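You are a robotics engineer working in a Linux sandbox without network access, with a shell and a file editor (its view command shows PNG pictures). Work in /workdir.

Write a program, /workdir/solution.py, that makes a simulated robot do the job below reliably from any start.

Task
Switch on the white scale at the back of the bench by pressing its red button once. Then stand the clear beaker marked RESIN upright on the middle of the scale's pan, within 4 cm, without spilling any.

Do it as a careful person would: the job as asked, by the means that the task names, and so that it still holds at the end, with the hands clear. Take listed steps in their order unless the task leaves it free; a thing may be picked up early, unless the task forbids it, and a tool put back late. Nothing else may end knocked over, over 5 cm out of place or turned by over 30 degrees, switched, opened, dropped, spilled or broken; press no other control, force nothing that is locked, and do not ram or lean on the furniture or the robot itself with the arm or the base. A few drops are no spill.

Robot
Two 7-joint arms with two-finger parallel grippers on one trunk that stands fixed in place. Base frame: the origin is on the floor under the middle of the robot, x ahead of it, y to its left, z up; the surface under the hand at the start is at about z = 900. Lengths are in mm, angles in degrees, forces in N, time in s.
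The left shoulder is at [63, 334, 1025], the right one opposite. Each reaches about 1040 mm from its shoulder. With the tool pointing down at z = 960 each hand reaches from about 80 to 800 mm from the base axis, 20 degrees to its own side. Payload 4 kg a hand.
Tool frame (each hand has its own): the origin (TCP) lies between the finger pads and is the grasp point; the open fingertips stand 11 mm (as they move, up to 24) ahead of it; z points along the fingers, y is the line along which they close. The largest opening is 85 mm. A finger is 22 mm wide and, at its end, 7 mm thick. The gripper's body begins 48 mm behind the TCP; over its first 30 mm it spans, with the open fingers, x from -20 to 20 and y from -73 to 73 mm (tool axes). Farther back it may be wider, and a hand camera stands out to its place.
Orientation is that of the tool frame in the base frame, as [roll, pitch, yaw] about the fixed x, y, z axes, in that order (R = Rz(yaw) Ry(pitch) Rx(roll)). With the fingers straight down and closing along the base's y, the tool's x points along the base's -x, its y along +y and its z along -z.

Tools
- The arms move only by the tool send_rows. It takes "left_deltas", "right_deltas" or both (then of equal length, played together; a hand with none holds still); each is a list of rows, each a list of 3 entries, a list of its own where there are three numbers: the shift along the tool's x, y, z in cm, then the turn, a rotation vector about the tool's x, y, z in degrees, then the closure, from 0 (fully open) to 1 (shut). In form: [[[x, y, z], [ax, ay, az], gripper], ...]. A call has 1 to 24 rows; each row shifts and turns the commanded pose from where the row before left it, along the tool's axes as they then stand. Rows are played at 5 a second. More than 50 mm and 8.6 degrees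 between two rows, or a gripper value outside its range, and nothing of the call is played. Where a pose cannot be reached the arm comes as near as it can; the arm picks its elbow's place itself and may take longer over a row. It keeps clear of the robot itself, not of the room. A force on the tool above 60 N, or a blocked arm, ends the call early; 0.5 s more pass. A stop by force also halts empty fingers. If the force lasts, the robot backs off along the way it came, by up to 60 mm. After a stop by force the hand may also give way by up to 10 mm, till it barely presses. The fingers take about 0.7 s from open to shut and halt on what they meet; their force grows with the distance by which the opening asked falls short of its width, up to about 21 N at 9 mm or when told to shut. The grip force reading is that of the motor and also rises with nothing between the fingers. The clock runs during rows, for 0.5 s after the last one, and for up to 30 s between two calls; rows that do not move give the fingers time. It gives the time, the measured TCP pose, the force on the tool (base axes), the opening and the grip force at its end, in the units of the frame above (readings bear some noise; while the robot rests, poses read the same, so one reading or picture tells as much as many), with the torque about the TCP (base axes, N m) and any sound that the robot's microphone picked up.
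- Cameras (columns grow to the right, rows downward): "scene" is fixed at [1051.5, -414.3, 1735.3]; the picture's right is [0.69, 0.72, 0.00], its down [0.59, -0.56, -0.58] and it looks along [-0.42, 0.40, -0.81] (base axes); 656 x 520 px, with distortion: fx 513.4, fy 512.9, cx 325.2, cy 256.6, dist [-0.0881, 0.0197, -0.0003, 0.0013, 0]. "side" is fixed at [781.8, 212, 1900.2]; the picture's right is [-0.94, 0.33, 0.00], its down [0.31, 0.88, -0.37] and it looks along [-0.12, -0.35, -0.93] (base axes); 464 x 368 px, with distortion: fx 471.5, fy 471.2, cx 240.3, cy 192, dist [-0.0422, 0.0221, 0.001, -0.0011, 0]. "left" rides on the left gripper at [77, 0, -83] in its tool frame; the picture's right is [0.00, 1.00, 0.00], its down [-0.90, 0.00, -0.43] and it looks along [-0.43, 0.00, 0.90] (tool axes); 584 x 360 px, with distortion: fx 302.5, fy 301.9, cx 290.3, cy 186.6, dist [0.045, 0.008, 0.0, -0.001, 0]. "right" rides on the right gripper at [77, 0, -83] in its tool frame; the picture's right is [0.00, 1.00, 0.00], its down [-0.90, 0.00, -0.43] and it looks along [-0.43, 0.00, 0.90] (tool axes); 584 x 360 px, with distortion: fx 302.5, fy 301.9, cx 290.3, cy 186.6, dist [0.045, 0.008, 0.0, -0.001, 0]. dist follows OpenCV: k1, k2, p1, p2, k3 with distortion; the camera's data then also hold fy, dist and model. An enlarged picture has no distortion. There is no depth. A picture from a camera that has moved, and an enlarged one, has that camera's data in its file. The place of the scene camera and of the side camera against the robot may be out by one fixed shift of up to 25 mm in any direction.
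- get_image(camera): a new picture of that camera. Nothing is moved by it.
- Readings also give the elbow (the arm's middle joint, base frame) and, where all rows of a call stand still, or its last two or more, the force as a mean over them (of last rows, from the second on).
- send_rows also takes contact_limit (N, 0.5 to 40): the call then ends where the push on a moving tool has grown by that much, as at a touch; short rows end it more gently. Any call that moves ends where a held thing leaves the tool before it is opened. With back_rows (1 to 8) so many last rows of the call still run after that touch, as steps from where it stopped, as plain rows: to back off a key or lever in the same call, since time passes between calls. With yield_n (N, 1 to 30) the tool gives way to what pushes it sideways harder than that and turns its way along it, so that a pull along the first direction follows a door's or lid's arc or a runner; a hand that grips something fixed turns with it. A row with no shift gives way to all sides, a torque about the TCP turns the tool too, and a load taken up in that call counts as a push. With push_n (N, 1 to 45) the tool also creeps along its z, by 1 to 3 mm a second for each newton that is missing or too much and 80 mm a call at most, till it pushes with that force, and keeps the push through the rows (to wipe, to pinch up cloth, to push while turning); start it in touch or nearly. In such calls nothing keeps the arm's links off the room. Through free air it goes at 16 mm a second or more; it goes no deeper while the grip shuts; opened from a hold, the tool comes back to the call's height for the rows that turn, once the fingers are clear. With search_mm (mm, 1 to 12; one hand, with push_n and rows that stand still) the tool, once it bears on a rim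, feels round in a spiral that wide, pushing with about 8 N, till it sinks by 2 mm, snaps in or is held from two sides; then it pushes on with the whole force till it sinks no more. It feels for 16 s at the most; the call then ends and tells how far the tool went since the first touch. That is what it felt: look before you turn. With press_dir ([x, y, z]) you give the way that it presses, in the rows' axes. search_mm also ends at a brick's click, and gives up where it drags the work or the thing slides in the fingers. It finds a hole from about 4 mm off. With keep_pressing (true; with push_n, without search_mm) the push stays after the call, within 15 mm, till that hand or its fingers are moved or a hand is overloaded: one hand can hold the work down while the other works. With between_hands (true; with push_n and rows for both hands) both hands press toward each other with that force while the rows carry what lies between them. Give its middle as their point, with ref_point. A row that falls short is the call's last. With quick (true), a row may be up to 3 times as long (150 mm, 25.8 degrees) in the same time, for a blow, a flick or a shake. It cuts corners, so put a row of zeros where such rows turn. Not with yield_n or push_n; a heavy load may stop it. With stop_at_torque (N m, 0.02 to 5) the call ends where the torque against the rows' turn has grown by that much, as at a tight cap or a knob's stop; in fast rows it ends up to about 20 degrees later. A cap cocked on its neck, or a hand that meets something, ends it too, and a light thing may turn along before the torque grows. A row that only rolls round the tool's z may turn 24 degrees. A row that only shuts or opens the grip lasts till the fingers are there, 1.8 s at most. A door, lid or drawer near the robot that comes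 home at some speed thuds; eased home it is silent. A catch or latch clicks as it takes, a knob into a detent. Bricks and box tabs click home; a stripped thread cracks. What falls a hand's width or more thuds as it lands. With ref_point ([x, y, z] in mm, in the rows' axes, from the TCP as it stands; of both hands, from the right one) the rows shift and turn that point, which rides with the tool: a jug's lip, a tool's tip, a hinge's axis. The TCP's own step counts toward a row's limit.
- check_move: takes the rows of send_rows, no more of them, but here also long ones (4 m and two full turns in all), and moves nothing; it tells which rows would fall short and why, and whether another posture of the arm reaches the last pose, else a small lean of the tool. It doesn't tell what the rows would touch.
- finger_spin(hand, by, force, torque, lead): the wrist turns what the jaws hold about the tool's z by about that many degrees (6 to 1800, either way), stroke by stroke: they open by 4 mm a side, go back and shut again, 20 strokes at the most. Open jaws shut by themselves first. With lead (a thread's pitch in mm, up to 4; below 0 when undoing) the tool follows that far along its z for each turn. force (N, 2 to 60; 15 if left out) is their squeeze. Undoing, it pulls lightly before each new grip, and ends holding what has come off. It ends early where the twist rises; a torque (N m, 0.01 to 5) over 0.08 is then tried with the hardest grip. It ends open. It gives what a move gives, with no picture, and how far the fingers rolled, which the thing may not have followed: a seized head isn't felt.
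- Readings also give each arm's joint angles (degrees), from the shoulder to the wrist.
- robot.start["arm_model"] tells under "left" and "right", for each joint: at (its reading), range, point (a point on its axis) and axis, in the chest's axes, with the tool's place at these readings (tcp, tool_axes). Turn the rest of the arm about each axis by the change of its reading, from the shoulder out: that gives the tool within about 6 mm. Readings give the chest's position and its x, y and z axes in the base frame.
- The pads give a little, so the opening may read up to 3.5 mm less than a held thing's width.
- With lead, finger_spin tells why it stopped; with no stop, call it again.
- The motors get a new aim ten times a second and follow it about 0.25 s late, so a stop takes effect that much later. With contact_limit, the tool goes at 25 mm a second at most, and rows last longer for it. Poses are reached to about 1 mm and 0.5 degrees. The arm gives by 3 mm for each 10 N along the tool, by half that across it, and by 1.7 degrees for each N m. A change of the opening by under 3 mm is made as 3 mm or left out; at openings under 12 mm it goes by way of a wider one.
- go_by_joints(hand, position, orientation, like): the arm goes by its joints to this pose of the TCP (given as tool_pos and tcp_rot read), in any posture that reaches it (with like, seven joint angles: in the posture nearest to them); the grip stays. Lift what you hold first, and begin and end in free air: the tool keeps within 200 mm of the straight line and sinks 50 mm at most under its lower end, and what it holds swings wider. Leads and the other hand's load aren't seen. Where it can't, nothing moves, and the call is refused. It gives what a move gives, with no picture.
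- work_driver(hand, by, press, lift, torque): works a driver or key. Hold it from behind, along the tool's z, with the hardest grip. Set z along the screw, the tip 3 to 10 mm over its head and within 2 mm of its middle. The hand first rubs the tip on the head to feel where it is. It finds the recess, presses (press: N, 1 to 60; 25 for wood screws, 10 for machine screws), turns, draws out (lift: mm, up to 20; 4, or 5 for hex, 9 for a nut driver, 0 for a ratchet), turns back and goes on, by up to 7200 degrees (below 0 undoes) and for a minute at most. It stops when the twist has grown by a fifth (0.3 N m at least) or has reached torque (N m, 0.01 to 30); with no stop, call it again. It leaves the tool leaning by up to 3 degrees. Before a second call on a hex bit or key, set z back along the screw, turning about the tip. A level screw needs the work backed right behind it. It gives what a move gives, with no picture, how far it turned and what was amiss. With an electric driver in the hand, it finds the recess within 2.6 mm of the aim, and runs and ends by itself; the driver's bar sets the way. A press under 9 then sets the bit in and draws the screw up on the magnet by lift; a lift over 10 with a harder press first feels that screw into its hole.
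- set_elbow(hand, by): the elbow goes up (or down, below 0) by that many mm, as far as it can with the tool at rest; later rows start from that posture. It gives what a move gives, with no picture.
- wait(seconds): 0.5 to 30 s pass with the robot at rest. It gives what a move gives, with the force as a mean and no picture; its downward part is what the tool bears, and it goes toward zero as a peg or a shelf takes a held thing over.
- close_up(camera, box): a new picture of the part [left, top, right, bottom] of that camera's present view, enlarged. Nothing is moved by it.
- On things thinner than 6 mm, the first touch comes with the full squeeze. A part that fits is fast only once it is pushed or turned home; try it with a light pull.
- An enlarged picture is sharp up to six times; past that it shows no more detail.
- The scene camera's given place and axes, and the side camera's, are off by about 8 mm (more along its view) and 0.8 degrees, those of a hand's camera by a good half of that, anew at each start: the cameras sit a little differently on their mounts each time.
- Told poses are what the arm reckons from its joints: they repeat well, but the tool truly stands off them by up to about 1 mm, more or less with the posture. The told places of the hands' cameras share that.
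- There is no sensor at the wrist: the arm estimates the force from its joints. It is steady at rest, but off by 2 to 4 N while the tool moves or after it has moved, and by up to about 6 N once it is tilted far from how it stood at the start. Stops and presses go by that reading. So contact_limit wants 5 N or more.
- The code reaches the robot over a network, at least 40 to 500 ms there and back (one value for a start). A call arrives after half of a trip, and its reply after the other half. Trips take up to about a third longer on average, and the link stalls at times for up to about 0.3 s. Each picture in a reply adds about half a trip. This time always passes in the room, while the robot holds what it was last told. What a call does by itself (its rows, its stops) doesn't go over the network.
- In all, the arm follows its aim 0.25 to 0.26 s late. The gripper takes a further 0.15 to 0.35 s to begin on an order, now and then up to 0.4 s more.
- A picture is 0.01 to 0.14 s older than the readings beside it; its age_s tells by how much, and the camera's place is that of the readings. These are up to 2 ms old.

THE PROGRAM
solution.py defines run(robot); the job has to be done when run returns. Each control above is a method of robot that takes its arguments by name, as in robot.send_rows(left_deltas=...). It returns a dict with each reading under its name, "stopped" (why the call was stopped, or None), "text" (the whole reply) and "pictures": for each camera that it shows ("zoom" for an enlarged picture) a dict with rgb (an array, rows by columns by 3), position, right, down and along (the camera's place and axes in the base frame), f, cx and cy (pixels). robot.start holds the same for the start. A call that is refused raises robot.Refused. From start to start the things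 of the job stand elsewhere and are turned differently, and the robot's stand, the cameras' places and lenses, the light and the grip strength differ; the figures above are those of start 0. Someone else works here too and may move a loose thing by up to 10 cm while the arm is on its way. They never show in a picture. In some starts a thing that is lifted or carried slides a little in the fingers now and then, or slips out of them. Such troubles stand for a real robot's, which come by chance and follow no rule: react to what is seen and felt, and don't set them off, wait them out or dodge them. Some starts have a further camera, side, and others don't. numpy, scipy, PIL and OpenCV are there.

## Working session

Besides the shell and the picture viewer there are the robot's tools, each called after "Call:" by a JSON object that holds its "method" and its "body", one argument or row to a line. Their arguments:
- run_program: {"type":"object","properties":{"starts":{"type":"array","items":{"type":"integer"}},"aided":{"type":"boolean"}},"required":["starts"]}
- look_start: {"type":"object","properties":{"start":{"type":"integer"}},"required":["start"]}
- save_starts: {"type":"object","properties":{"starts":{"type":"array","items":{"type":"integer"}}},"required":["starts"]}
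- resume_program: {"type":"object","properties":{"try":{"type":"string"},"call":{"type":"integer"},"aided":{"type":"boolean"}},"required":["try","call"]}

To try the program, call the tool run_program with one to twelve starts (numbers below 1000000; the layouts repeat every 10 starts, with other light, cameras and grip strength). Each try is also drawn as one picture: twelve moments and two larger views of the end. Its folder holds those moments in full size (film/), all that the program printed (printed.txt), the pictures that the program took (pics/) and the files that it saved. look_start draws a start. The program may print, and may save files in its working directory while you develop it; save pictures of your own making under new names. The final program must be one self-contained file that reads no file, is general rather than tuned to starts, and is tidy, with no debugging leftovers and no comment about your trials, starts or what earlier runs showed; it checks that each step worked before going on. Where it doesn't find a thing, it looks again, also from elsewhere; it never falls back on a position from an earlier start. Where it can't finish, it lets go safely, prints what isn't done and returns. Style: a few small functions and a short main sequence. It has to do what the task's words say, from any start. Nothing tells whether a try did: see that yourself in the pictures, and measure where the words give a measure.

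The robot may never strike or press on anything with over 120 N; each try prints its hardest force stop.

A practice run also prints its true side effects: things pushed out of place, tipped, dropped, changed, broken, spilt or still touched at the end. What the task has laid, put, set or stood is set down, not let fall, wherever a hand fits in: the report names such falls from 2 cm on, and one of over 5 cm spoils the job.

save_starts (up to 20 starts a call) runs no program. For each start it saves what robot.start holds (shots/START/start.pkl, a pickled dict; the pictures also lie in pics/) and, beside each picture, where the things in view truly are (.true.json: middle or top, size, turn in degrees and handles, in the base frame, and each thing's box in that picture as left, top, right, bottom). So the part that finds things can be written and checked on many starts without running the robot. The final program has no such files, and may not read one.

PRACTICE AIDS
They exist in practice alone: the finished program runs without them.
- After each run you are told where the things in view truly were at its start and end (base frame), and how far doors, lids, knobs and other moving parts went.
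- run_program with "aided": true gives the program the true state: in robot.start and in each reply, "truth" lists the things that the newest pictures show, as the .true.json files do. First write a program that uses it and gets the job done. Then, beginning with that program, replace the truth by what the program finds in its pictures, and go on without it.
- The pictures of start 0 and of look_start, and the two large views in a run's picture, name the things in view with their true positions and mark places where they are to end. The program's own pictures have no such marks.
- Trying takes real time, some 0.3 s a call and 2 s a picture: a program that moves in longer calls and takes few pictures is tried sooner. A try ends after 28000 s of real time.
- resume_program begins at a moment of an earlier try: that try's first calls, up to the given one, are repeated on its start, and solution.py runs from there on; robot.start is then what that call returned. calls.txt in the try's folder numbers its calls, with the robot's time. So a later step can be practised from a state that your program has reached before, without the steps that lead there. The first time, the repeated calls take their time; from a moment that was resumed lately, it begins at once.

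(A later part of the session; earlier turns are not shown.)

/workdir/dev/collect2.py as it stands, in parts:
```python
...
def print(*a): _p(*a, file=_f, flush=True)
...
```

Call:
{"method": "run_program", "body": {
  "starts": [2100,3211,4322,5433,6544,7655,8766,9877,10988,12099]
}}

```text
start 2100: the program ran to its end; ended at 95 s after 59 calls; force stops 0; side effects: none; picture: runs/017_start2100/film.png
truly, at the start (base frame, mm): parts scale power button middle [832.0, -120.0, 942.0], slid to -0.0 (shut 0.0, open 4.0); resin cup middle [668.0, 64.0, 950.0], turned 17.0 degrees; parts scale pan top [955.0, -40.0, 973.0], turned -90.0 degrees; yellow valve spring retainer middle [580.0, 320.0, 955.0], slid to -0.0 (shut 0.0, open 16.0); brake disc middle [580.0, -223.0, 902.0], turned -90.0 degrees; valve spring middle [580.0, 320.0, 917.0], turned 90.0 degrees; blue valve spring retainer middle [655.0, 320.0, 955.0], slid to -0.0 (shut 0.0, open 16.0); finished parts bin middle [650.0, -53.0, 937.0], turned -90.0 degrees
truly, at the end (base frame, mm): parts scale power button middle [832.0, -120.0, 942.0], slid to -0.0 (shut 0.0, open 4.0); resin cup middle [956.0, -41.0, 1023.0], turned 67.0 degrees; parts scale pan top [955.0, -40.0, 973.0], turned -90.0 degrees; parts scale tare button middle [832.0, -80.0, 942.0], slid to -0.0 (shut 0.0, open 4.0); finished parts bin middle [650.0, -53.0, 937.0], turned -90.0 degrees; centre nut middle [790.0, -340.0, 1004.0], turned 90.0 degrees; spring tester lever middle [911.0, 238.0, 1291.0], turned to -0.0 degrees (shut 0.0, open 70.0); brake disc middle [580.0, -223.0, 902.0], turned -90.0 degrees; spring tester ram middle [935.0, 300.0, 1157.0], slid to -0.0 (shut 0.0, open 75.0);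 spring tester zero button middle [843.0, 260.0, 924.0], slid to -0.0 (shut 0.0, open 4.0); red valve spring retainer middle [730.0, 320.0, 955.0], slid to -0.0 (shut 0.0, open 16.0)
truly, parts that move: parts scale power button slides from 0 (shut) to 4 (open) mm: -0 at the start, -0 to 3.7 on the way, -0 at the end; yellow valve spring retainer slides from 0 (shut) to 16 (open) mm: -0 at the start, -0 to -0 on the way, -0 at the end; blue valve spring retainer slides from 0 (shut) to 16 (open) mm: -0 at the start, -0 to -0 on the way, -0 at the end; parts scale tare button slides from 0 (shut) to 4 (open) mm: -0 at the start, -0 to -0 on the way, -0 at the end; spring tester zero button slides from 0 (shut) to 4 (open) mm: -0 at the start, -0 to -0 on the way, -0 at the end; red valve spring retainer slides from 0 (shut) to 16 (open) mm: -0 at the start, -0 to -0 on the way, -0 at the end; red hub bearing slides from 0 (shut) to 14 (open) mm: 0 at the start, 0 to 0 on the way, 0 at the end; spring tester lever turns from 0 (shut) to 70 (open) degrees: -0 at the start, -0 to -0 on the way, -0 at the end
Done: the scale is on and the beaker stands on the middle of its pan.

start 3211: the program ran to its end; ended at 91 s after 63 calls; force stops 0; side effects: none; picture: runs/017_start3211/film.png
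truly, at the start (base frame, mm): parts scale power button middle [833.0, -70.0, 942.0], slid to -0.0 (shut 0.0, open 4.0); resin cup middle [452.0, 184.0, 950.0], turned -37.0 degrees; parts scale pan top [955.0, 10.0, 973.0], turned -90.0 degrees; brake disc middle [503.0, -270.0, 902.0], turned -90.0 degrees; finished parts bin middle [573.0, -100.0, 937.0], turned -90.0 degrees; yellow valve spring retainer middle [580.0, 370.0, 955.0], slid to -0.0 (shut 0.0, open 16.0); valve spring middle [580.0, 370.0, 917.0], turned 90.0 degrees; blue valve spring retainer middle [655.0, 370.0, 955.0], slid to -0.0 (shut 0.0, open 16.0)
truly, at the end (base frame, mm): parts scale power button middle [833.0, -70.0, 942.0], slid to -0.0 (shut 0.0, open 4.0); resin cup middle [962.0, 10.0, 1023.0], turned -72.0 degrees; parts scale pan top [955.0, 10.0, 973.0], turned -90.0 degrees; parts scale tare button middle [833.0, -30.0, 942.0], slid to -0.0 (shut 0.0, open 4.0); centre nut middle [790.0, -290.0, 1004.0], turned 90.0 degrees; finished parts bin middle [573.0, -100.0, 937.0], turned -90.0 degrees; spring tester lever middle [911.0, 288.0, 1291.0], turned to -0.0 degrees (shut 0.0, open 70.0); spring tester ram middle [935.0, 350.0, 1157.0], slid to -0.0 (shut 0.0, open 75.0); spring tester zero button middle [843.0, 310.0, 924.0], slid to -0.0 (shut 0.0, open 4.0); screwdriver middle [350.0, 900.0, 912.0], turned -80.0 degrees
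truly, parts that move: parts scale power button slides from 0 (shut) to 4 (open) mm: -0 at the start, -0 to 3.7 on the way, -0 at the end; yellow valve spring retainer slides from 0 (shut) to 16 (open) mm: -0 at the start, -0 to -0 on the way, -0 at the end; blue valve spring retainer slides from 0 (shut) to 16 (open) mm: -0 at the start, -0 to -0 on the way, -0 at the end; parts scale tare button slides from 0 (shut) to 4 (open) mm: -0 at the start, -0 to -0 on the way, -0 at the end; spring tester zero button slides from 0 (shut) to 4 (open) mm: -0 at the start, -0 to -0 on the way, -0 at the end; red valve spring retainer slides from 0 (shut) to 16 (open) mm: -0 at the start, -0 to -0 on the way, -0 at the end; red hub bearing slides from 0 (shut) to 14 (open) mm: 0 at the start, 0 to 0 on the way, 0 at the end; gold hub bearing slides from 0 (shut) to 14 (open) mm: 0 at the start, 0 to 0 on the way, 0 at the end
Done: the scale is on and the beaker stands on the middle of its pan.

start 4322: the program ran to its end; ended at 107 s after 66 calls; force stops 0; side effects: none; picture: runs/017_start4322/film.png
truly, at the start (base frame, mm): parts scale power button middle [782.0, -120.0, 942.0], slid to -0.0 (shut 0.0, open 4.0); resin cup middle [324.0, 300.0, 950.0], turned 127.0 degrees; parts scale pan top [905.0, -40.0, 973.0], turned -90.0 degrees; yellow valve spring retainer middle [530.0, 320.0, 955.0], slid to -0.0 (shut 0.0, open 16.0); finished parts bin middle [561.0, -150.0, 937.0], turned -90.0 degrees; brake disc middle [491.0, -320.0, 902.0], turned -90.0 degrees; valve spring middle [530.0, 320.0, 917.0], turned 90.0 degrees; blue valve spring retainer middle [605.0, 320.0, 955.0], slid to -0.0 (shut 0.0, open 16.0); valve spring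 middle [605.0, 320.0, 917.0], turned 90.0 degrees; red valve spring retainer middle [680.0, 320.0, 955.0], slid to -0.0 (shut 0.0, open 16.0); red hub bearing middle [580.0, 430.0, 934.0], slid to 0.0 (shut 0.0, open 14.0); wheel hub middle [580.0, 430.0, 914.0], turned 90.0 degrees; valve spring middle [680.0, 320.0, 917.0], turned 90.0 degrees; centre nut middle [740.0, -340.0, 1004.0], turned 90.0 degrees; gold hub bearing middle [540.0, 550.0, 934.0], slid to 0.0 (shut 0.0, open 14.0); wheel hub middle [540.0, 550.0, 914.0], turned 90.0 degrees
truly, at the end (base frame, mm): parts scale power button middle [782.0, -120.0, 942.0], slid to -0.0 (shut 0.0, open 4.0); resin cup middle [903.0, -44.0, 1023.0], turned 78.0 degrees; parts scale pan top [905.0, -40.0, 973.0], turned -90.0 degrees; parts scale tare button middle [782.0, -80.0, 942.0], slid to -0.0 (shut 0.0, open 4.0); centre nut middle [740.0, -340.0, 1004.0], turned 90.0 degrees; finished parts bin middle [561.0, -150.0, 937.0], turned -90.0 degrees; spring tester lever middle [861.0, 238.0, 1291.0], turned to -0.0 degrees (shut 0.0, open 70.0); spring tester ram middle [885.0, 300.0, 1157.0], slid to -0.0 (shut 0.0, open 75.0); spring tester zero button middle [793.0, 260.0, 924.0], slid to -0.0 (shut 0.0, open 4.0); screwdriver middle [300.0, 850.0, 912.0], turned -80.0 degrees; gold hub bearing middle [540.0, 550.0, 934.0], slid to 0.0 (shut 0.0, open 14.0)
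truly, parts that move: parts scale power button slides from 0 (shut) to 4 (open) mm: -0 at the start, -0 to 3 on the way, -0 at the end; yellow valve spring retainer slides from 0 (shut) to 16 (open) mm: -0 at the start, -0 to -0 on the way, -0 at the end; blue valve spring retainer slides from 0 (shut) to 16 (open) mm: -0 at the start, -0 to -0 on the way, -0 at the end; red valve spring retainer slides from 0 (shut) to 16 (open) mm: -0 at the start, -0 to -0 on the way, -0 at the end; red hub bearing slides from 0 (shut) to 14 (open) mm: 0 at the start, 0 to 0 on the way, 0 at the end; gold hub bearing slides from 0 (shut) to 14 (open) mm: 0 at the start, 0 to 0 on the way, 0 at the end; parts scale tare button slides from 0 (shut) to 4 (open) mm: -0 at the start, -0 to -0 on the way, -0 at the end; spring tester zero button slides from 0 (shut) to 4 (open) mm: -0 at the start, -0 to -0 on the way, -0 at the end
Done: the scale is on and the beaker stands on the middle of its pan.

start 5433: the program ran to its end; ended at 86 s after 57 calls; force stops 0; side effects: none; picture: runs/017_start5433/film.png
truly, at the start (base frame, mm): parts scale power button middle [833.0, -170.0, 942.0], slid to -0.0 (shut 0.0, open 4.0); resin cup middle [675.0, 7.0, 950.0], turned 106.0 degrees; parts scale pan top [955.0, -90.0, 973.0], turned -90.0 degrees; yellow valve spring retainer middle [580.0, 270.0, 955.0], slid to -0.0 (shut 0.0, open 16.0); valve spring middle [580.0, 270.0, 917.0], turned 90.0 degrees; brake disc middle [505.0, -370.0, 902.0], turned -90.0 degrees; finished parts bin middle [575.0, -200.0, 937.0], turned -90.0 degrees; blue valve spring retainer middle [655.0, 270.0, 955.0], slid to -0.0 (shut 0.0, open 16.0); valve spring middle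 [655.0, 270.0, 917.0], turned 90.0 degrees
truly, at the end (base frame, mm): parts scale power button middle [833.0, -170.0, 942.0], slid to -0.0 (shut 0.0, open 4.0); resin cup middle [955.0, -93.0, 1023.0], turned 91.0 degrees; parts scale pan top [955.0, -90.0, 973.0], turned -90.0 degrees; parts scale tare button middle [833.0, -130.0, 942.0], slid to -0.0 (shut 0.0, open 4.0); centre nut middle [790.0, -390.0, 1004.0], turned 90.0 degrees; finished parts bin middle [575.0, -200.0, 937.0], turned -90.0 degrees; spring tester lever middle [911.0, 188.0, 1291.0], turned to -0.0 degrees (shut 0.0, open 70.0); spring tester ram middle [935.0, 250.0, 1157.0], slid to -0.0 (shut 0.0, open 75.0); screwdriver middle [350.0, 800.0, 912.0], turned -80.0 degrees; red valve spring retainer middle [730.0, 270.0, 955.0], slid to -0.0 (shut 0.0, open 16.0)
truly, parts that move: parts scale power button slides from 0 (shut) to 4 (open) mm: -0 at the start, -0 to 3.3 on the way, -0 at the end; yellow valve spring retainer slides from 0 (shut) to 16 (open) mm: -0 at the start, -0 to -0 on the way, -0 at the end; blue valve spring retainer slides from 0 (shut) to 16 (open) mm: -0 at the start, -0 to -0 on the way, -0 at the end; parts scale tare button slides from 0 (shut) to 4 (open) mm: -0 at the start, -0 to -0 on the way, -0 at the end; spring tester zero button slides from 0 (shut) to 4 (open) mm: -0 at the start, -0 to -0 on the way, -0 at the end; red valve spring retainer slides from 0 (shut) to 16 (open) mm: -0 at the start, -0 to -0 on the way, -0 at the end; spring tester lever turns from 0 (shut) to 70 (open) degrees: -0 at the start, -0 to -0 on the way, -0 at the end; red hub bearing slides from 0 (shut) to 14 (open) mm: 0 at the start, 0 to 0 on the way, 0 at the end
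Done: the scale is on and the beaker stands on the middle of its pan.

start 6544: the program ran to its end; ended at 95 s after 63 calls; force stops 0; side effects: none; picture: runs/017_start6544/film.png
truly, at the start (base frame, mm): parts scale power button middle [833.0, -70.0, 942.0], slid to -0.0 (shut 0.0, open 4.0); resin cup middle [655.0, 264.0, 950.0], turned -140.0 degrees; parts scale pan top [955.0, 10.0, 973.0], turned -90.0 degrees; brake disc middle [580.0, -145.0, 902.0], turned -90.0 degrees; yellow valve spring retainer middle [580.0, 370.0, 955.0], slid to -0.0 (shut 0.0, open 16.0); finished parts bin middle [650.0, 25.0, 937.0], turned -90.0 degrees; valve spring middle [580.0, 370.0, 917.0], turned 90.0 degrees; blue valve spring retainer middle [655.0, 370.0, 955.0], slid to -0.0 (shut 0.0, open 16.0)
truly, at the end (base frame, mm): parts scale power button middle [833.0, -70.0, 942.0], slid to -0.0 (shut 0.0, open 4.0); resin cup middle [955.0, 12.0, 1023.0], turned -162.0 degrees; parts scale pan top [955.0, 10.0, 973.0], turned -90.0 degrees; parts scale tare button middle [833.0, -30.0, 942.0], slid to -0.0 (shut 0.0, open 4.0); finished parts bin middle [650.0, 25.0, 937.0], turned -90.0 degrees; centre nut middle [790.0, -290.0, 1004.0], turned 90.0 degrees; spring tester lever middle [911.0, 288.0, 1291.0], turned to -0.0 degrees (shut 0.0, open 70.0); brake disc middle [580.0, -145.0, 902.0], turned -90.0 degrees; spring tester ram middle [935.0, 350.0, 1157.0], slid to -0.0 (shut 0.0, open 75.0); spring tester zero button middle [843.0, 310.0, 924.0], slid to -0.0 (shut 0.0, open 4.0); screwdriver middle [350.0, 900.0, 912.0], turned -80.0 degrees
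truly, parts that move: parts scale power button slides from 0 (shut) to 4 (open) mm: -0 at the start, -0 to 3.1 on the way, -0 at the end; yellow valve spring retainer slides from 0 (shut) to 16 (open) mm: -0 at the start, -0 to -0 on the way, -0 at the end; blue valve spring retainer slides from 0 (shut) to 16 (open) mm: -0 at the start, -0 to -0 on the way, -0 at the end; parts scale tare button slides from 0 (shut) to 4 (open) mm: -0 at the start, -0 to -0 on the way, -0 at the end; spring tester zero button slides from 0 (shut) to 4 (open) mm: -0 at the start, -0 to -0 on the way, -0 at the end; red valve spring retainer slides from 0 (shut) to 16 (open) mm: -0 at the start, -0 to -0 on the way, -0 at the end; red hub bearing slides from 0 (shut) to 14 (open) mm: 0 at the start, 0 to 0 on the way, 0 at the end; spring tester lever turns from 0 (shut) to 70 (open) degrees: -0 at the start, -0 to -0 on the way, -0 at the end
Done: the scale is on and the beaker stands on the middle of its pan.

start 7655: the program ran to its end; ended at 104 s after 61 calls; force stops 0; side effects: none; picture: runs/017_start7655/film.png
truly, at the start (base frame, mm): parts scale power button middle [732.0, -120.0, 942.0], slid to -0.0 (shut 0.0, open 4.0); resin cup middle [460.0, 173.0, 950.0], turned -91.0 degrees; parts scale pan top [855.0, -40.0, 973.0], turned -90.0 degrees; yellow valve spring retainer middle [480.0, 320.0, 955.0], slid to -0.0 (shut 0.0, open 16.0); finished parts bin middle [487.0, -150.0, 937.0], turned -90.0 degrees; brake disc middle [417.0, -320.0, 902.0], turned -90.0 degrees; blue valve spring retainer middle [555.0, 320.0, 955.0], slid to -0.0 (shut 0.0, open 16.0); valve spring middle [480.0, 320.0, 917.0], turned 90.0 degrees; valve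 spring middle [555.0, 320.0, 917.0], turned 90.0 degrees; red valve spring retainer middle [630.0, 320.0, 955.0], slid to -0.0 (shut 0.0, open 16.0); red hub bearing middle [530.0, 430.0, 934.0], slid to 0.0 (shut 0.0, open 14.0); centre nut middle [690.0, -340.0, 1004.0], turned 90.0 degrees; valve spring middle [630.0, 320.0, 917.0], turned 90.0 degrees; wheel hub middle [530.0, 430.0, 914.0], turned 90.0 degrees; spring tester zero button middle [743.0, 260.0, 924.0], slid to -0.0 (shut 0.0, open 4.0); gold hub bearing middle [490.0, 550.0, 934.0], slid to 0.0 (shut 0.0, open 14.0)
truly, at the end (base frame, mm): parts scale power button middle [732.0, -120.0, 942.0], slid to -0.0 (shut 0.0, open 4.0); resin cup middle [856.0, -42.0, 1023.0], turned -122.0 degrees; parts scale pan top [855.0, -40.0, 973.0], turned -90.0 degrees; parts scale tare button middle [732.0, -80.0, 942.0], slid to -0.0 (shut 0.0, open 4.0); centre nut middle [690.0, -340.0, 1004.0], turned 90.0 degrees; finished parts bin middle [487.0, -150.0, 937.0], turned -90.0 degrees; spring tester lever middle [811.0, 238.0, 1291.0], turned to -0.0 degrees (shut 0.0, open 70.0); spring tester ram middle [835.0, 300.0, 1157.0], slid to -0.0 (shut 0.0, open 75.0); spring tester zero button middle [743.0, 260.0, 924.0], slid to -0.0 (shut 0.0, open 4.0); screwdriver middle [250.0, 850.0, 912.0], turned -80.0 degrees; gold hub bearing middle [490.0, 550.0, 934.0], slid to 0.0 (shut 0.0, open 14.0); wheel hub middle [490.0, 550.0, 914.0], turned 90.0 degrees
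truly, parts that move: parts scale power button slides from 0 (shut) to 4 (open) mm: -0 at the start, -0 to 2.7 on the way, -0 at the end; yellow valve spring retainer slides from 0 (shut) to 16 (open) mm: -0 at the start, -0 to -0 on the way, -0 at the end; blue valve spring retainer slides from 0 (shut) to 16 (open) mm: -0 at the start, -0 to -0 on the way, -0 at the end; red valve spring retainer slides from 0 (shut) to 16 (open) mm: -0 at the start, -0 to -0 on the way, -0 at the end; red hub bearing slides from 0 (shut) to 14 (open) mm: 0 at the start, 0 to 0 on the way, 0 at the end; spring tester zero button slides from 0 (shut) to 4 (open) mm: -0 at the start, -0 to -0 on the way, -0 at the end; gold hub bearing slides from 0 (shut) to 14 (open) mm: 0 at the start, 0 to 0 on the way, 0 at the end; parts scale tare button slides from 0 (shut) to 4 (open) mm: -0 at the start, -0 to -0 on the way, -0 at the end
Done: the scale is on and the beaker stands on the middle of its pan.

start 8766: the program ran to its end; ended at 102 s after 63 calls; force stops 0; side effects: none; picture: runs/017_start8766/film.png
truly, at the start (base frame, mm): parts scale power button middle [733.0, -170.0, 942.0], slid to -0.0 (shut 0.0, open 4.0); resin cup middle [416.0, 366.0, 950.0], turned -1.0 degrees; parts scale pan top [855.0, -90.0, 973.0], turned -90.0 degrees; yellow valve spring retainer middle [480.0, 270.0, 955.0], slid to -0.0 (shut 0.0, open 16.0); valve spring middle [480.0, 270.0, 917.0], turned 90.0 degrees; blue valve spring retainer middle [555.0, 270.0, 955.0], slid to -0.0 (shut 0.0, open 16.0); valve spring middle [555.0, 270.0, 917.0], turned 90.0 degrees; red valve spring retainer middle [630.0, 270.0, 955.0], slid to -0.0 (shut 0.0, open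 16.0); brake disc middle [480.0, -261.0, 902.0], turned -90.0 degrees; red hub bearing middle [530.0, 380.0, 934.0], slid to 0.0 (shut 0.0, open 14.0); finished parts bin middle [550.0, -91.0, 937.0], turned -90.0 degrees; wheel hub middle [530.0, 380.0, 914.0], turned 90.0 degrees; valve spring middle [630.0, 270.0, 917.0], turned 90.0 degrees; gold hub bearing middle [490.0, 500.0, 934.0], slid to 0.0 (shut 0.0, open 14.0)
truly, at the end (base frame, mm): parts scale power button middle [733.0, -170.0, 942.0], slid to -0.0 (shut 0.0, open 4.0); resin cup middle [854.0, -91.0, 1023.0], turned -32.0 degrees; parts scale pan top [855.0, -90.0, 973.0], turned -90.0 degrees; parts scale tare button middle [733.0, -130.0, 942.0], slid to -0.0 (shut 0.0, open 4.0); finished parts bin middle [550.0, -91.0, 937.0], turned -90.0 degrees; centre nut middle [690.0, -390.0, 1004.0], turned 90.0 degrees; spring tester lever middle [811.0, 188.0, 1291.0], turned to -0.0 degrees (shut 0.0, open 70.0); screwdriver middle [250.0, 800.0, 912.0], turned -80.0 degrees; brake disc middle [480.0, -261.0, 902.0], turned -90.0 degrees; spring tester ram middle [835.0, 250.0, 1157.0], slid to -0.0 (shut 0.0, open 75.0); spring tester zero button middle [743.0, 210.0, 924.0], slid to -0.0 (shut 0.0, open 4.0); gold hub bearing middle [490.0, 500.0, 934.0], slid to 0.0 (shut 0.0, open 14.0); wheel bearing middle [500.0, 770.0, 906.0], turned -90.0 degrees; red valve spring retainer middle [630.0, 270.0, 955.0], slid to -0.0 (shut 0.0, open 16.0); wheel hub middle [490.0, 500.0, 914.0], turned 90.0 degrees
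truly, parts that move: parts scale power button slides from 0 (shut) to 4 (open) mm: -0 at the start, -0 to 4 on the way, -0 at the end; yellow valve spring retainer slides from 0 (shut) to 16 (open) mm: -0 at the start, -0 to -0 on the way, -0 at the end; blue valve spring retainer slides from 0 (shut) to 16 (open) mm: -0 at the start, -0 to -0 on the way, -0 at the end; red valve spring retainer slides from 0 (shut) to 16 (open) mm: -0 at the start, -0 to -0 on the way, -0 at the end; red hub bearing slides from 0 (shut) to 14 (open) mm: 0 at the start, 0 to 0 on the way, 0 at the end; gold hub bearing slides from 0 (shut) to 14 (open) mm: 0 at the start, 0 to 0 on the way, 0 at the end; parts scale tare button slides from 0 (shut) to 4 (open) mm: -0 at the start, -0 to -0 on the way, -0 at the end; spring tester zero button slides from 0 (shut) to 4 (open) mm: -0 at the start, -0 to -0 on the way, -0 at the end
Done: the scale is on and the beaker stands on the middle of its pan.

start 9877: the program ran to its end; ended at 93 s after 63 calls; force stops 0; side effects: none; picture: runs/017_start9877/film.png
truly, at the start (base frame, mm): parts scale power button middle [783.0, -120.0, 942.0], slid to -0.0 (shut 0.0, open 4.0); resin cup middle [377.0, 239.0, 950.0], turned 121.0 degrees; parts scale pan top [905.0, -40.0, 973.0], turned -90.0 degrees; brake disc middle [530.0, -208.0, 902.0], turned -90.0 degrees; yellow valve spring retainer middle [530.0, 320.0, 955.0], slid to -0.0 (shut 0.0, open 16.0); finished parts bin middle [600.0, -38.0, 937.0], turned -90.0 degrees; valve spring middle [530.0, 320.0, 917.0], turned 90.0 degrees; blue valve spring retainer middle [605.0, 320.0, 955.0], slid to -0.0 (shut 0.0, open 16.0); valve spring middle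 [605.0, 320.0, 917.0], turned 90.0 degrees; red hub bearing middle [580.0, 430.0, 934.0], slid to 0.0 (shut 0.0, open 14.0); red valve spring retainer middle [680.0, 320.0, 955.0], slid to -0.0 (shut 0.0, open 16.0)
truly, at the end (base frame, mm): parts scale power button middle [783.0, -120.0, 942.0], slid to -0.0 (shut 0.0, open 4.0); resin cup middle [905.0, -42.0, 1023.0], turned 79.0 degrees; parts scale pan top [905.0, -40.0, 973.0], turned -90.0 degrees; parts scale tare button middle [783.0, -80.0, 942.0], slid to -0.0 (shut 0.0, open 4.0); finished parts bin middle [600.0, -38.0, 937.0], turned -90.0 degrees; centre nut middle [740.0, -340.0, 1004.0], turned 90.0 degrees; spring tester lever middle [861.0, 238.0, 1291.0], turned to -0.0 degrees (shut 0.0, open 70.0); brake disc middle [530.0, -208.0, 902.0], turned -90.0 degrees; spring tester ram middle [885.0, 300.0, 1157.0], slid to -0.0 (shut 0.0, open 75.0); spring tester zero button middle [793.0, 260.0, 924.0], slid to -0.0 (shut 0.0, open 4.0); screwdriver middle [300.0, 850.0, 912.0], turned -80.0 degrees; gold hub bearing middle [540.0, 550.0, 934.0], slid to 0.0 (shut 0.0, open 14.0)
truly, parts that move: parts scale power button slides from 0 (shut) to 4 (open) mm: -0 at the start, -0 to 3.2 on the way, -0 at the end; yellow valve spring retainer slides from 0 (shut) to 16 (open) mm: -0 at the start, -0 to -0 on the way, -0 at the end; blue valve spring retainer slides from 0 (shut) to 16 (open) mm: -0 at the start, -0 to -0 on the way, -0 at the end; red hub bearing slides from 0 (shut) to 14 (open) mm: 0 at the start, 0 to 0 on the way, 0 at the end; red valve spring retainer slides from 0 (shut) to 16 (open) mm: -0 at the start, -0 to -0 on the way, -0 at the end; gold hub bearing slides from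 0 (shut) to 14 (open) mm: 0 at the start, 0 to 0 on the way, 0 at the end; parts scale tare button slides from 0 (shut) to 4 (open) mm: -0 at the start, -0 to -0 on the way, -0 at the end; spring tester zero button slides from 0 (shut) to 4 (open) mm: -0 at the start, -0 to -0 on the way, -0 at the end
Done: the scale is on and the beaker stands on the middle of its pan.

start 10988: the program ran to its end; ended at 91 s after 60 calls; force stops 0; side effects: none; picture: runs/017_start10988/film.png
truly, at the start (base frame, mm): parts scale power button middle [782.0, -120.0, 942.0], slid to -0.0 (shut 0.0, open 4.0); resin cup middle [592.0, 218.0, 950.0], turned 161.0 degrees; parts scale pan top [905.0, -40.0, 973.0], turned -90.0 degrees; yellow valve spring retainer middle [530.0, 320.0, 955.0], slid to -0.0 (shut 0.0, open 16.0); brake disc middle [530.0, -287.0, 902.0], turned -90.0 degrees; valve spring middle [530.0, 320.0, 917.0], turned 90.0 degrees; blue valve spring retainer middle [605.0, 320.0, 955.0], slid to -0.0 (shut 0.0, open 16.0); finished parts bin middle [600.0, -117.0, 937.0], turned -90.0 degrees; valve spring middle [605.0, 320.0, 917.0], turned 90.0 degrees; red valve spring retainer middle [680.0, 320.0, 955.0], slid to -0.0 (shut 0.0, open 16.0); red hub bearing middle [580.0, 430.0, 934.0], slid to 0.0 (shut 0.0, open 14.0); wheel hub middle [580.0, 430.0, 914.0], turned 90.0 degrees; valve spring middle [680.0, 320.0, 917.0], turned 90.0 degrees; centre nut middle [740.0, -340.0, 1004.0], turned 90.0 degrees; gold hub bearing middle [540.0, 550.0, 934.0], slid to 0.0 (shut 0.0, open 14.0); spring tester zero button middle [793.0, 260.0, 924.0], slid to -0.0 (shut 0.0, open 4.0)
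truly, at the end (base frame, mm): parts scale power button middle [782.0, -120.0, 942.0], slid to -0.0 (shut 0.0, open 4.0); resin cup middle [905.0, -39.0, 1023.0], turned 134.0 degrees; parts scale pan top [905.0, -40.0, 973.0], turned -90.0 degrees; parts scale tare button middle [782.0, -80.0, 942.0], slid to -0.0 (shut 0.0, open 4.0); finished parts bin middle [600.0, -117.0, 937.0], turned -90.0 degrees; centre nut middle [740.0, -340.0, 1004.0], turned 90.0 degrees; spring tester lever middle [861.0, 238.0, 1291.0], turned to -0.0 degrees (shut 0.0, open 70.0); spring tester ram middle [885.0, 300.0, 1157.0], slid to -0.0 (shut 0.0, open 75.0); spring tester zero button middle [793.0, 260.0, 924.0], slid to -0.0 (shut 0.0, open 4.0); screwdriver middle [300.0, 850.0, 912.0], turned -80.0 degrees; brake disc middle [530.0, -287.0, 902.0], turned -90.0 degrees; red valve spring retainer middle [680.0, 320.0, 955.0], slid to -0.0 (shut 0.0, open 16.0); gold hub bearing middle [540.0, 550.0, 934.0], slid to 0.0 (shut 0.0, open 14.0)
truly, parts that move: parts scale power button slides from 0 (shut) to 4 (open) mm: -0 at the start, -0 to 3.2 on the way, -0 at the end; yellow valve spring retainer slides from 0 (shut) to 16 (open) mm: -0 at the start, -0 to -0 on the way, -0 at the end; blue valve spring retainer slides from 0 (shut) to 16 (open) mm: -0 at the start, -0 to -0 on the way, -0 at the end; red valve spring retainer slides from 0 (shut) to 16 (open) mm: -0 at the start, -0 to -0 on the way, -0 at the end; red hub bearing slides from 0 (shut) to 14 (open) mm: 0 at the start, 0 to 0 on the way, 0 at the end; gold hub bearing slides from 0 (shut) to 14 (open) mm: 0 at the start, 0 to 0 on the way, 0 at the end; spring tester zero button slides from 0 (shut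) to 4 (open) mm: -0 at the start, -0 to -0 on the way, -0 at the end; parts scale tare button slides from 0 (shut) to 4 (open) mm: -0 at the start, -0 to -0 on the way, -0 at the end
Done: the scale is on and the beaker stands on the middle of its pan.

start 12099: the program ran to its end; ended at 107 s after 67 calls; force stops 0; side effects: none; picture: runs/017_start12099/film.png
truly, at the start (base frame, mm): parts scale power button middle [833.0, -120.0, 942.0], slid to -0.0 (shut 0.0, open 4.0); resin cup middle [337.0, 250.0, 950.0], turned -23.0 degrees; parts scale pan top [955.0, -40.0, 973.0], turned -90.0 degrees; yellow valve spring retainer middle [580.0, 320.0, 955.0], slid to -0.0 (shut 0.0, open 16.0); brake disc middle [580.0, -143.0, 902.0], turned -90.0 degrees; valve spring middle [580.0, 320.0, 917.0], turned 90.0 degrees; blue valve spring retainer middle [655.0, 320.0, 955.0], slid to -0.0 (shut 0.0, open 16.0)
truly, at the end (base frame, mm): parts scale power button middle [833.0, -120.0, 942.0], slid to -0.0 (shut 0.0, open 4.0); resin cup middle [964.0, -39.0, 1023.0], turned -68.0 degrees; parts scale pan top [955.0, -40.0, 973.0], turned -90.0 degrees; parts scale tare button middle [833.0, -80.0, 942.0], slid to -0.0 (shut 0.0, open 4.0); centre nut middle [790.0, -340.0, 1004.0], turned 90.0 degrees; finished parts bin middle [650.0, 27.0, 937.0], turned -90.0 degrees; spring tester lever middle [911.0, 238.0, 1291.0], turned to -0.0 degrees (shut 0.0, open 70.0); brake disc middle [580.0, -143.0, 902.0], turned -90.0 degrees; spring tester ram middle [935.0, 300.0, 1157.0], slid to -0.0 (shut 0.0, open 75.0); spring tester zero button middle [843.0, 260.0, 924.0], slid to -0.0 (shut 0.0, open 4.0); screwdriver middle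 [350.0, 850.0, 912.0], turned -80.0 degrees; red valve spring retainer middle [730.0, 320.0, 955.0], slid to -0.0 (shut 0.0, open 16.0)
truly, parts that move: parts scale power button slides from 0 (shut) to 4 (open) mm: -0 at the start, -0 to 4 on the way, -0 at the end; yellow valve spring retainer slides from 0 (shut) to 16 (open) mm: -0 at the start, -0 to -0 on the way, -0 at the end; blue valve spring retainer slides from 0 (shut) to 16 (open) mm: -0 at the start, -0 to -0 on the way, -0 at the end; parts scale tare button slides from 0 (shut) to 4 (open) mm: -0 at the start, -0 to -0 on the way, -0 at the end; spring tester zero button slides from 0 (shut) to 4 (open) mm: -0 at the start, -0 to -0 on the way, -0 at the end; red valve spring retainer slides from 0 (shut) to 16 (open) mm: -0 at the start, -0 to -0 on the way, -0 at the end; red hub bearing slides from 0 (shut) to 14 (open) mm: 0 at the start, 0 to 0 on the way, 0 at the end; gold hub bearing slides from 0 (shut) to 14 (open) mm: 0 at the start, 0 to 0 on the way, 0 at the end
Done: the scale is on and the beaker stands on the middle of its pan.
```

```bash
cd /workdir && ls runs/017_start2100 runs/017_start2100/pics | head -40; cat > dev/verify.py <<'E'
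import sys,glob,cv2,numpy as np
tiles=[]
for d in sorted(glob.glob('runs/%s_start*'%sys.argv[1]),key=lambda d:int(d.split('start')[1])):
    calls=[l.split()[-1] for l in open(d+'/calls.txt')]
    gi=[i for i,c in enumerate(calls) if c=='get_image']
    print(d,'calls between 2nd and 3rd look:',calls[gi[1]+1:gi[2]].count('send_rows'),'looks',len(gi),'|',open(d+'/printed.txt').read().strip())
    P=sorted(glob.glob(d+'/pics/*right.png'))
    get=lambda n:[p for p in P if int(p.split('/')[-1].split('_')[0])==n]
    print('  ',len(P),P[-1])
E
python dev/verify.py 017
```

```text
runs/017_start2100:
calls.txt
film
film.png
pics
printed.txt
solution.py

runs/017_start2100/pics:
000_left.json
000_left.png
000_right.json
000_right.png
000_scene.json
000_scene.png
000_side.json
000_side.png
004_right.json
004_right.png
007_right.json
007_right.png
018_right.json
018_right.png
027_right.json
027_right.png
029_right.json
029_right.png
032_right.json
032_right.png
035_right.json
035_right.png
039_right.json
039_right.png
044_right.json
044_right.png
047_right.json
047_right.png
050_right.json
050_right.png
055_right.json
runs/017_start2100 calls between 2nd and 3rd look: 5 looks 16 | Done: the scale is on and the beaker stands on the middle of its pan.
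   17 runs/017_start2100/pics/071_right.png
runs/017_start3211 calls between 2nd and 3rd look: 5 looks 18 | Done: the scale is on and the beaker stands on the middle of its pan.
   19 runs/017_start3211/pics/075_right.png
runs/017_start4322 calls between 2nd and 3rd look: 5 looks 19 | Done: the scale is on and the beaker stands on the middle of its pan.
   20 runs/017_start4322/pics/081_right.png
runs/017_start5433 calls between 2nd and 3rd look: 5 looks 16 | Done: the scale is on and the beaker stands on the middle of its pan.
   17 runs/017_start5433/pics/070_right.png
runs/017_start6544 calls between 2nd and 3rd look: 5 looks 18 | Done: the scale is on and the beaker stands on the middle of its pan.
   19 runs/017_start6544/pics/077_right.png
runs/017_start7655 calls between 2nd and 3rd look: 6 looks 17 | Done: the scale is on and the beaker stands on the middle of its pan.
   18 runs/017_start7655/pics/076_right.png
runs/017_start8766 calls between 2nd and 3rd look: 5 looks 18 | Done: the scale is on and the beaker stands on the middle of its pan.
   19 runs/017_start8766/pics/077_right.png
runs/017_start9877 calls between 2nd and 3rd look: 5 looks 18 | Done: the scale is on and the beaker stands on the middle of its pan.
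   19 runs/017_start9877/pics/075_right.png
runs/017_start10988 calls between 2nd and 3rd look: 5 looks 17 | Done: the scale is on and the beaker stands on the middle of its pan.
   18 runs/017_start10988/pics/072_right.png
runs/017_start12099 calls between 2nd and 3rd look: 5 looks 19 | Done: the scale is on and the beaker stands on the middle of its pan.
   20 runs/017_start12099/pics/081_right.png
```

```bash
cd /workdir && cat > dev/verify.py <<'E'
import sys,glob,cv2,numpy as np
tiles=[]
for d in sorted(glob.glob('runs/%s_start*'%sys.argv[1]),key=lambda d:int(d.split('start')[1])):
    calls=[l.split()[-1] for l in open(d+'/calls.txt')]
    gi=[i for i,c in enumerate(calls) if c=='get_image']
    print(d[5:],'rows calls in press:',calls[gi[1]+1:gi[2]].count('send_rows'),'looks',len(gi),'swings',calls.count('go_by_joints'),'|',open(d+'/printed.txt').read().strip()[:200])
    P=sorted(glob.glob(d+'/pics/*right.png'))
    a=cv2.imread(P[3])[40:180,30:370]; b=cv2.imread(P[-1])[60:330,122:462]
    t=np.vstack([a,b]); cv2.putText(t,d.split('start')[1],(4,20),0,0.7,(0,255,255),2); tiles.append(cv2.resize(t,None,fx=.75,fy=.75,interpolation=cv2.INTER_AREA))
n=(len(tiles)+1)//2
while len(tiles)<2*n: tiles.append(0*tiles[0])
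cv2.imwrite('view/verify_%s.png'%sys.argv[1],np.vstack([np.hstack(tiles[:n]),np.hstack(tiles[n:])]))
E
python dev/verify.py 017 >/dev/null; sed -n 5,20p runs/017_start7655/calls.txt
```

```text
5 19.4 s send_rows
6 19.7 s get_image
7 22.2 s send_rows
8 22.5 s check_move
9 27.3 s send_rows
10 30.9 s send_rows
11 31.2 s check_move
12 32.4 s send_rows
13 33.3 s send_rows
14 33.6 s check_move
15 35.4 s send_rows
16 35.6 s get_image
17 38.2 s send_rows
18 38.5 s check_move
19 40.3 s send_rows
20 40.6 s check_move
```

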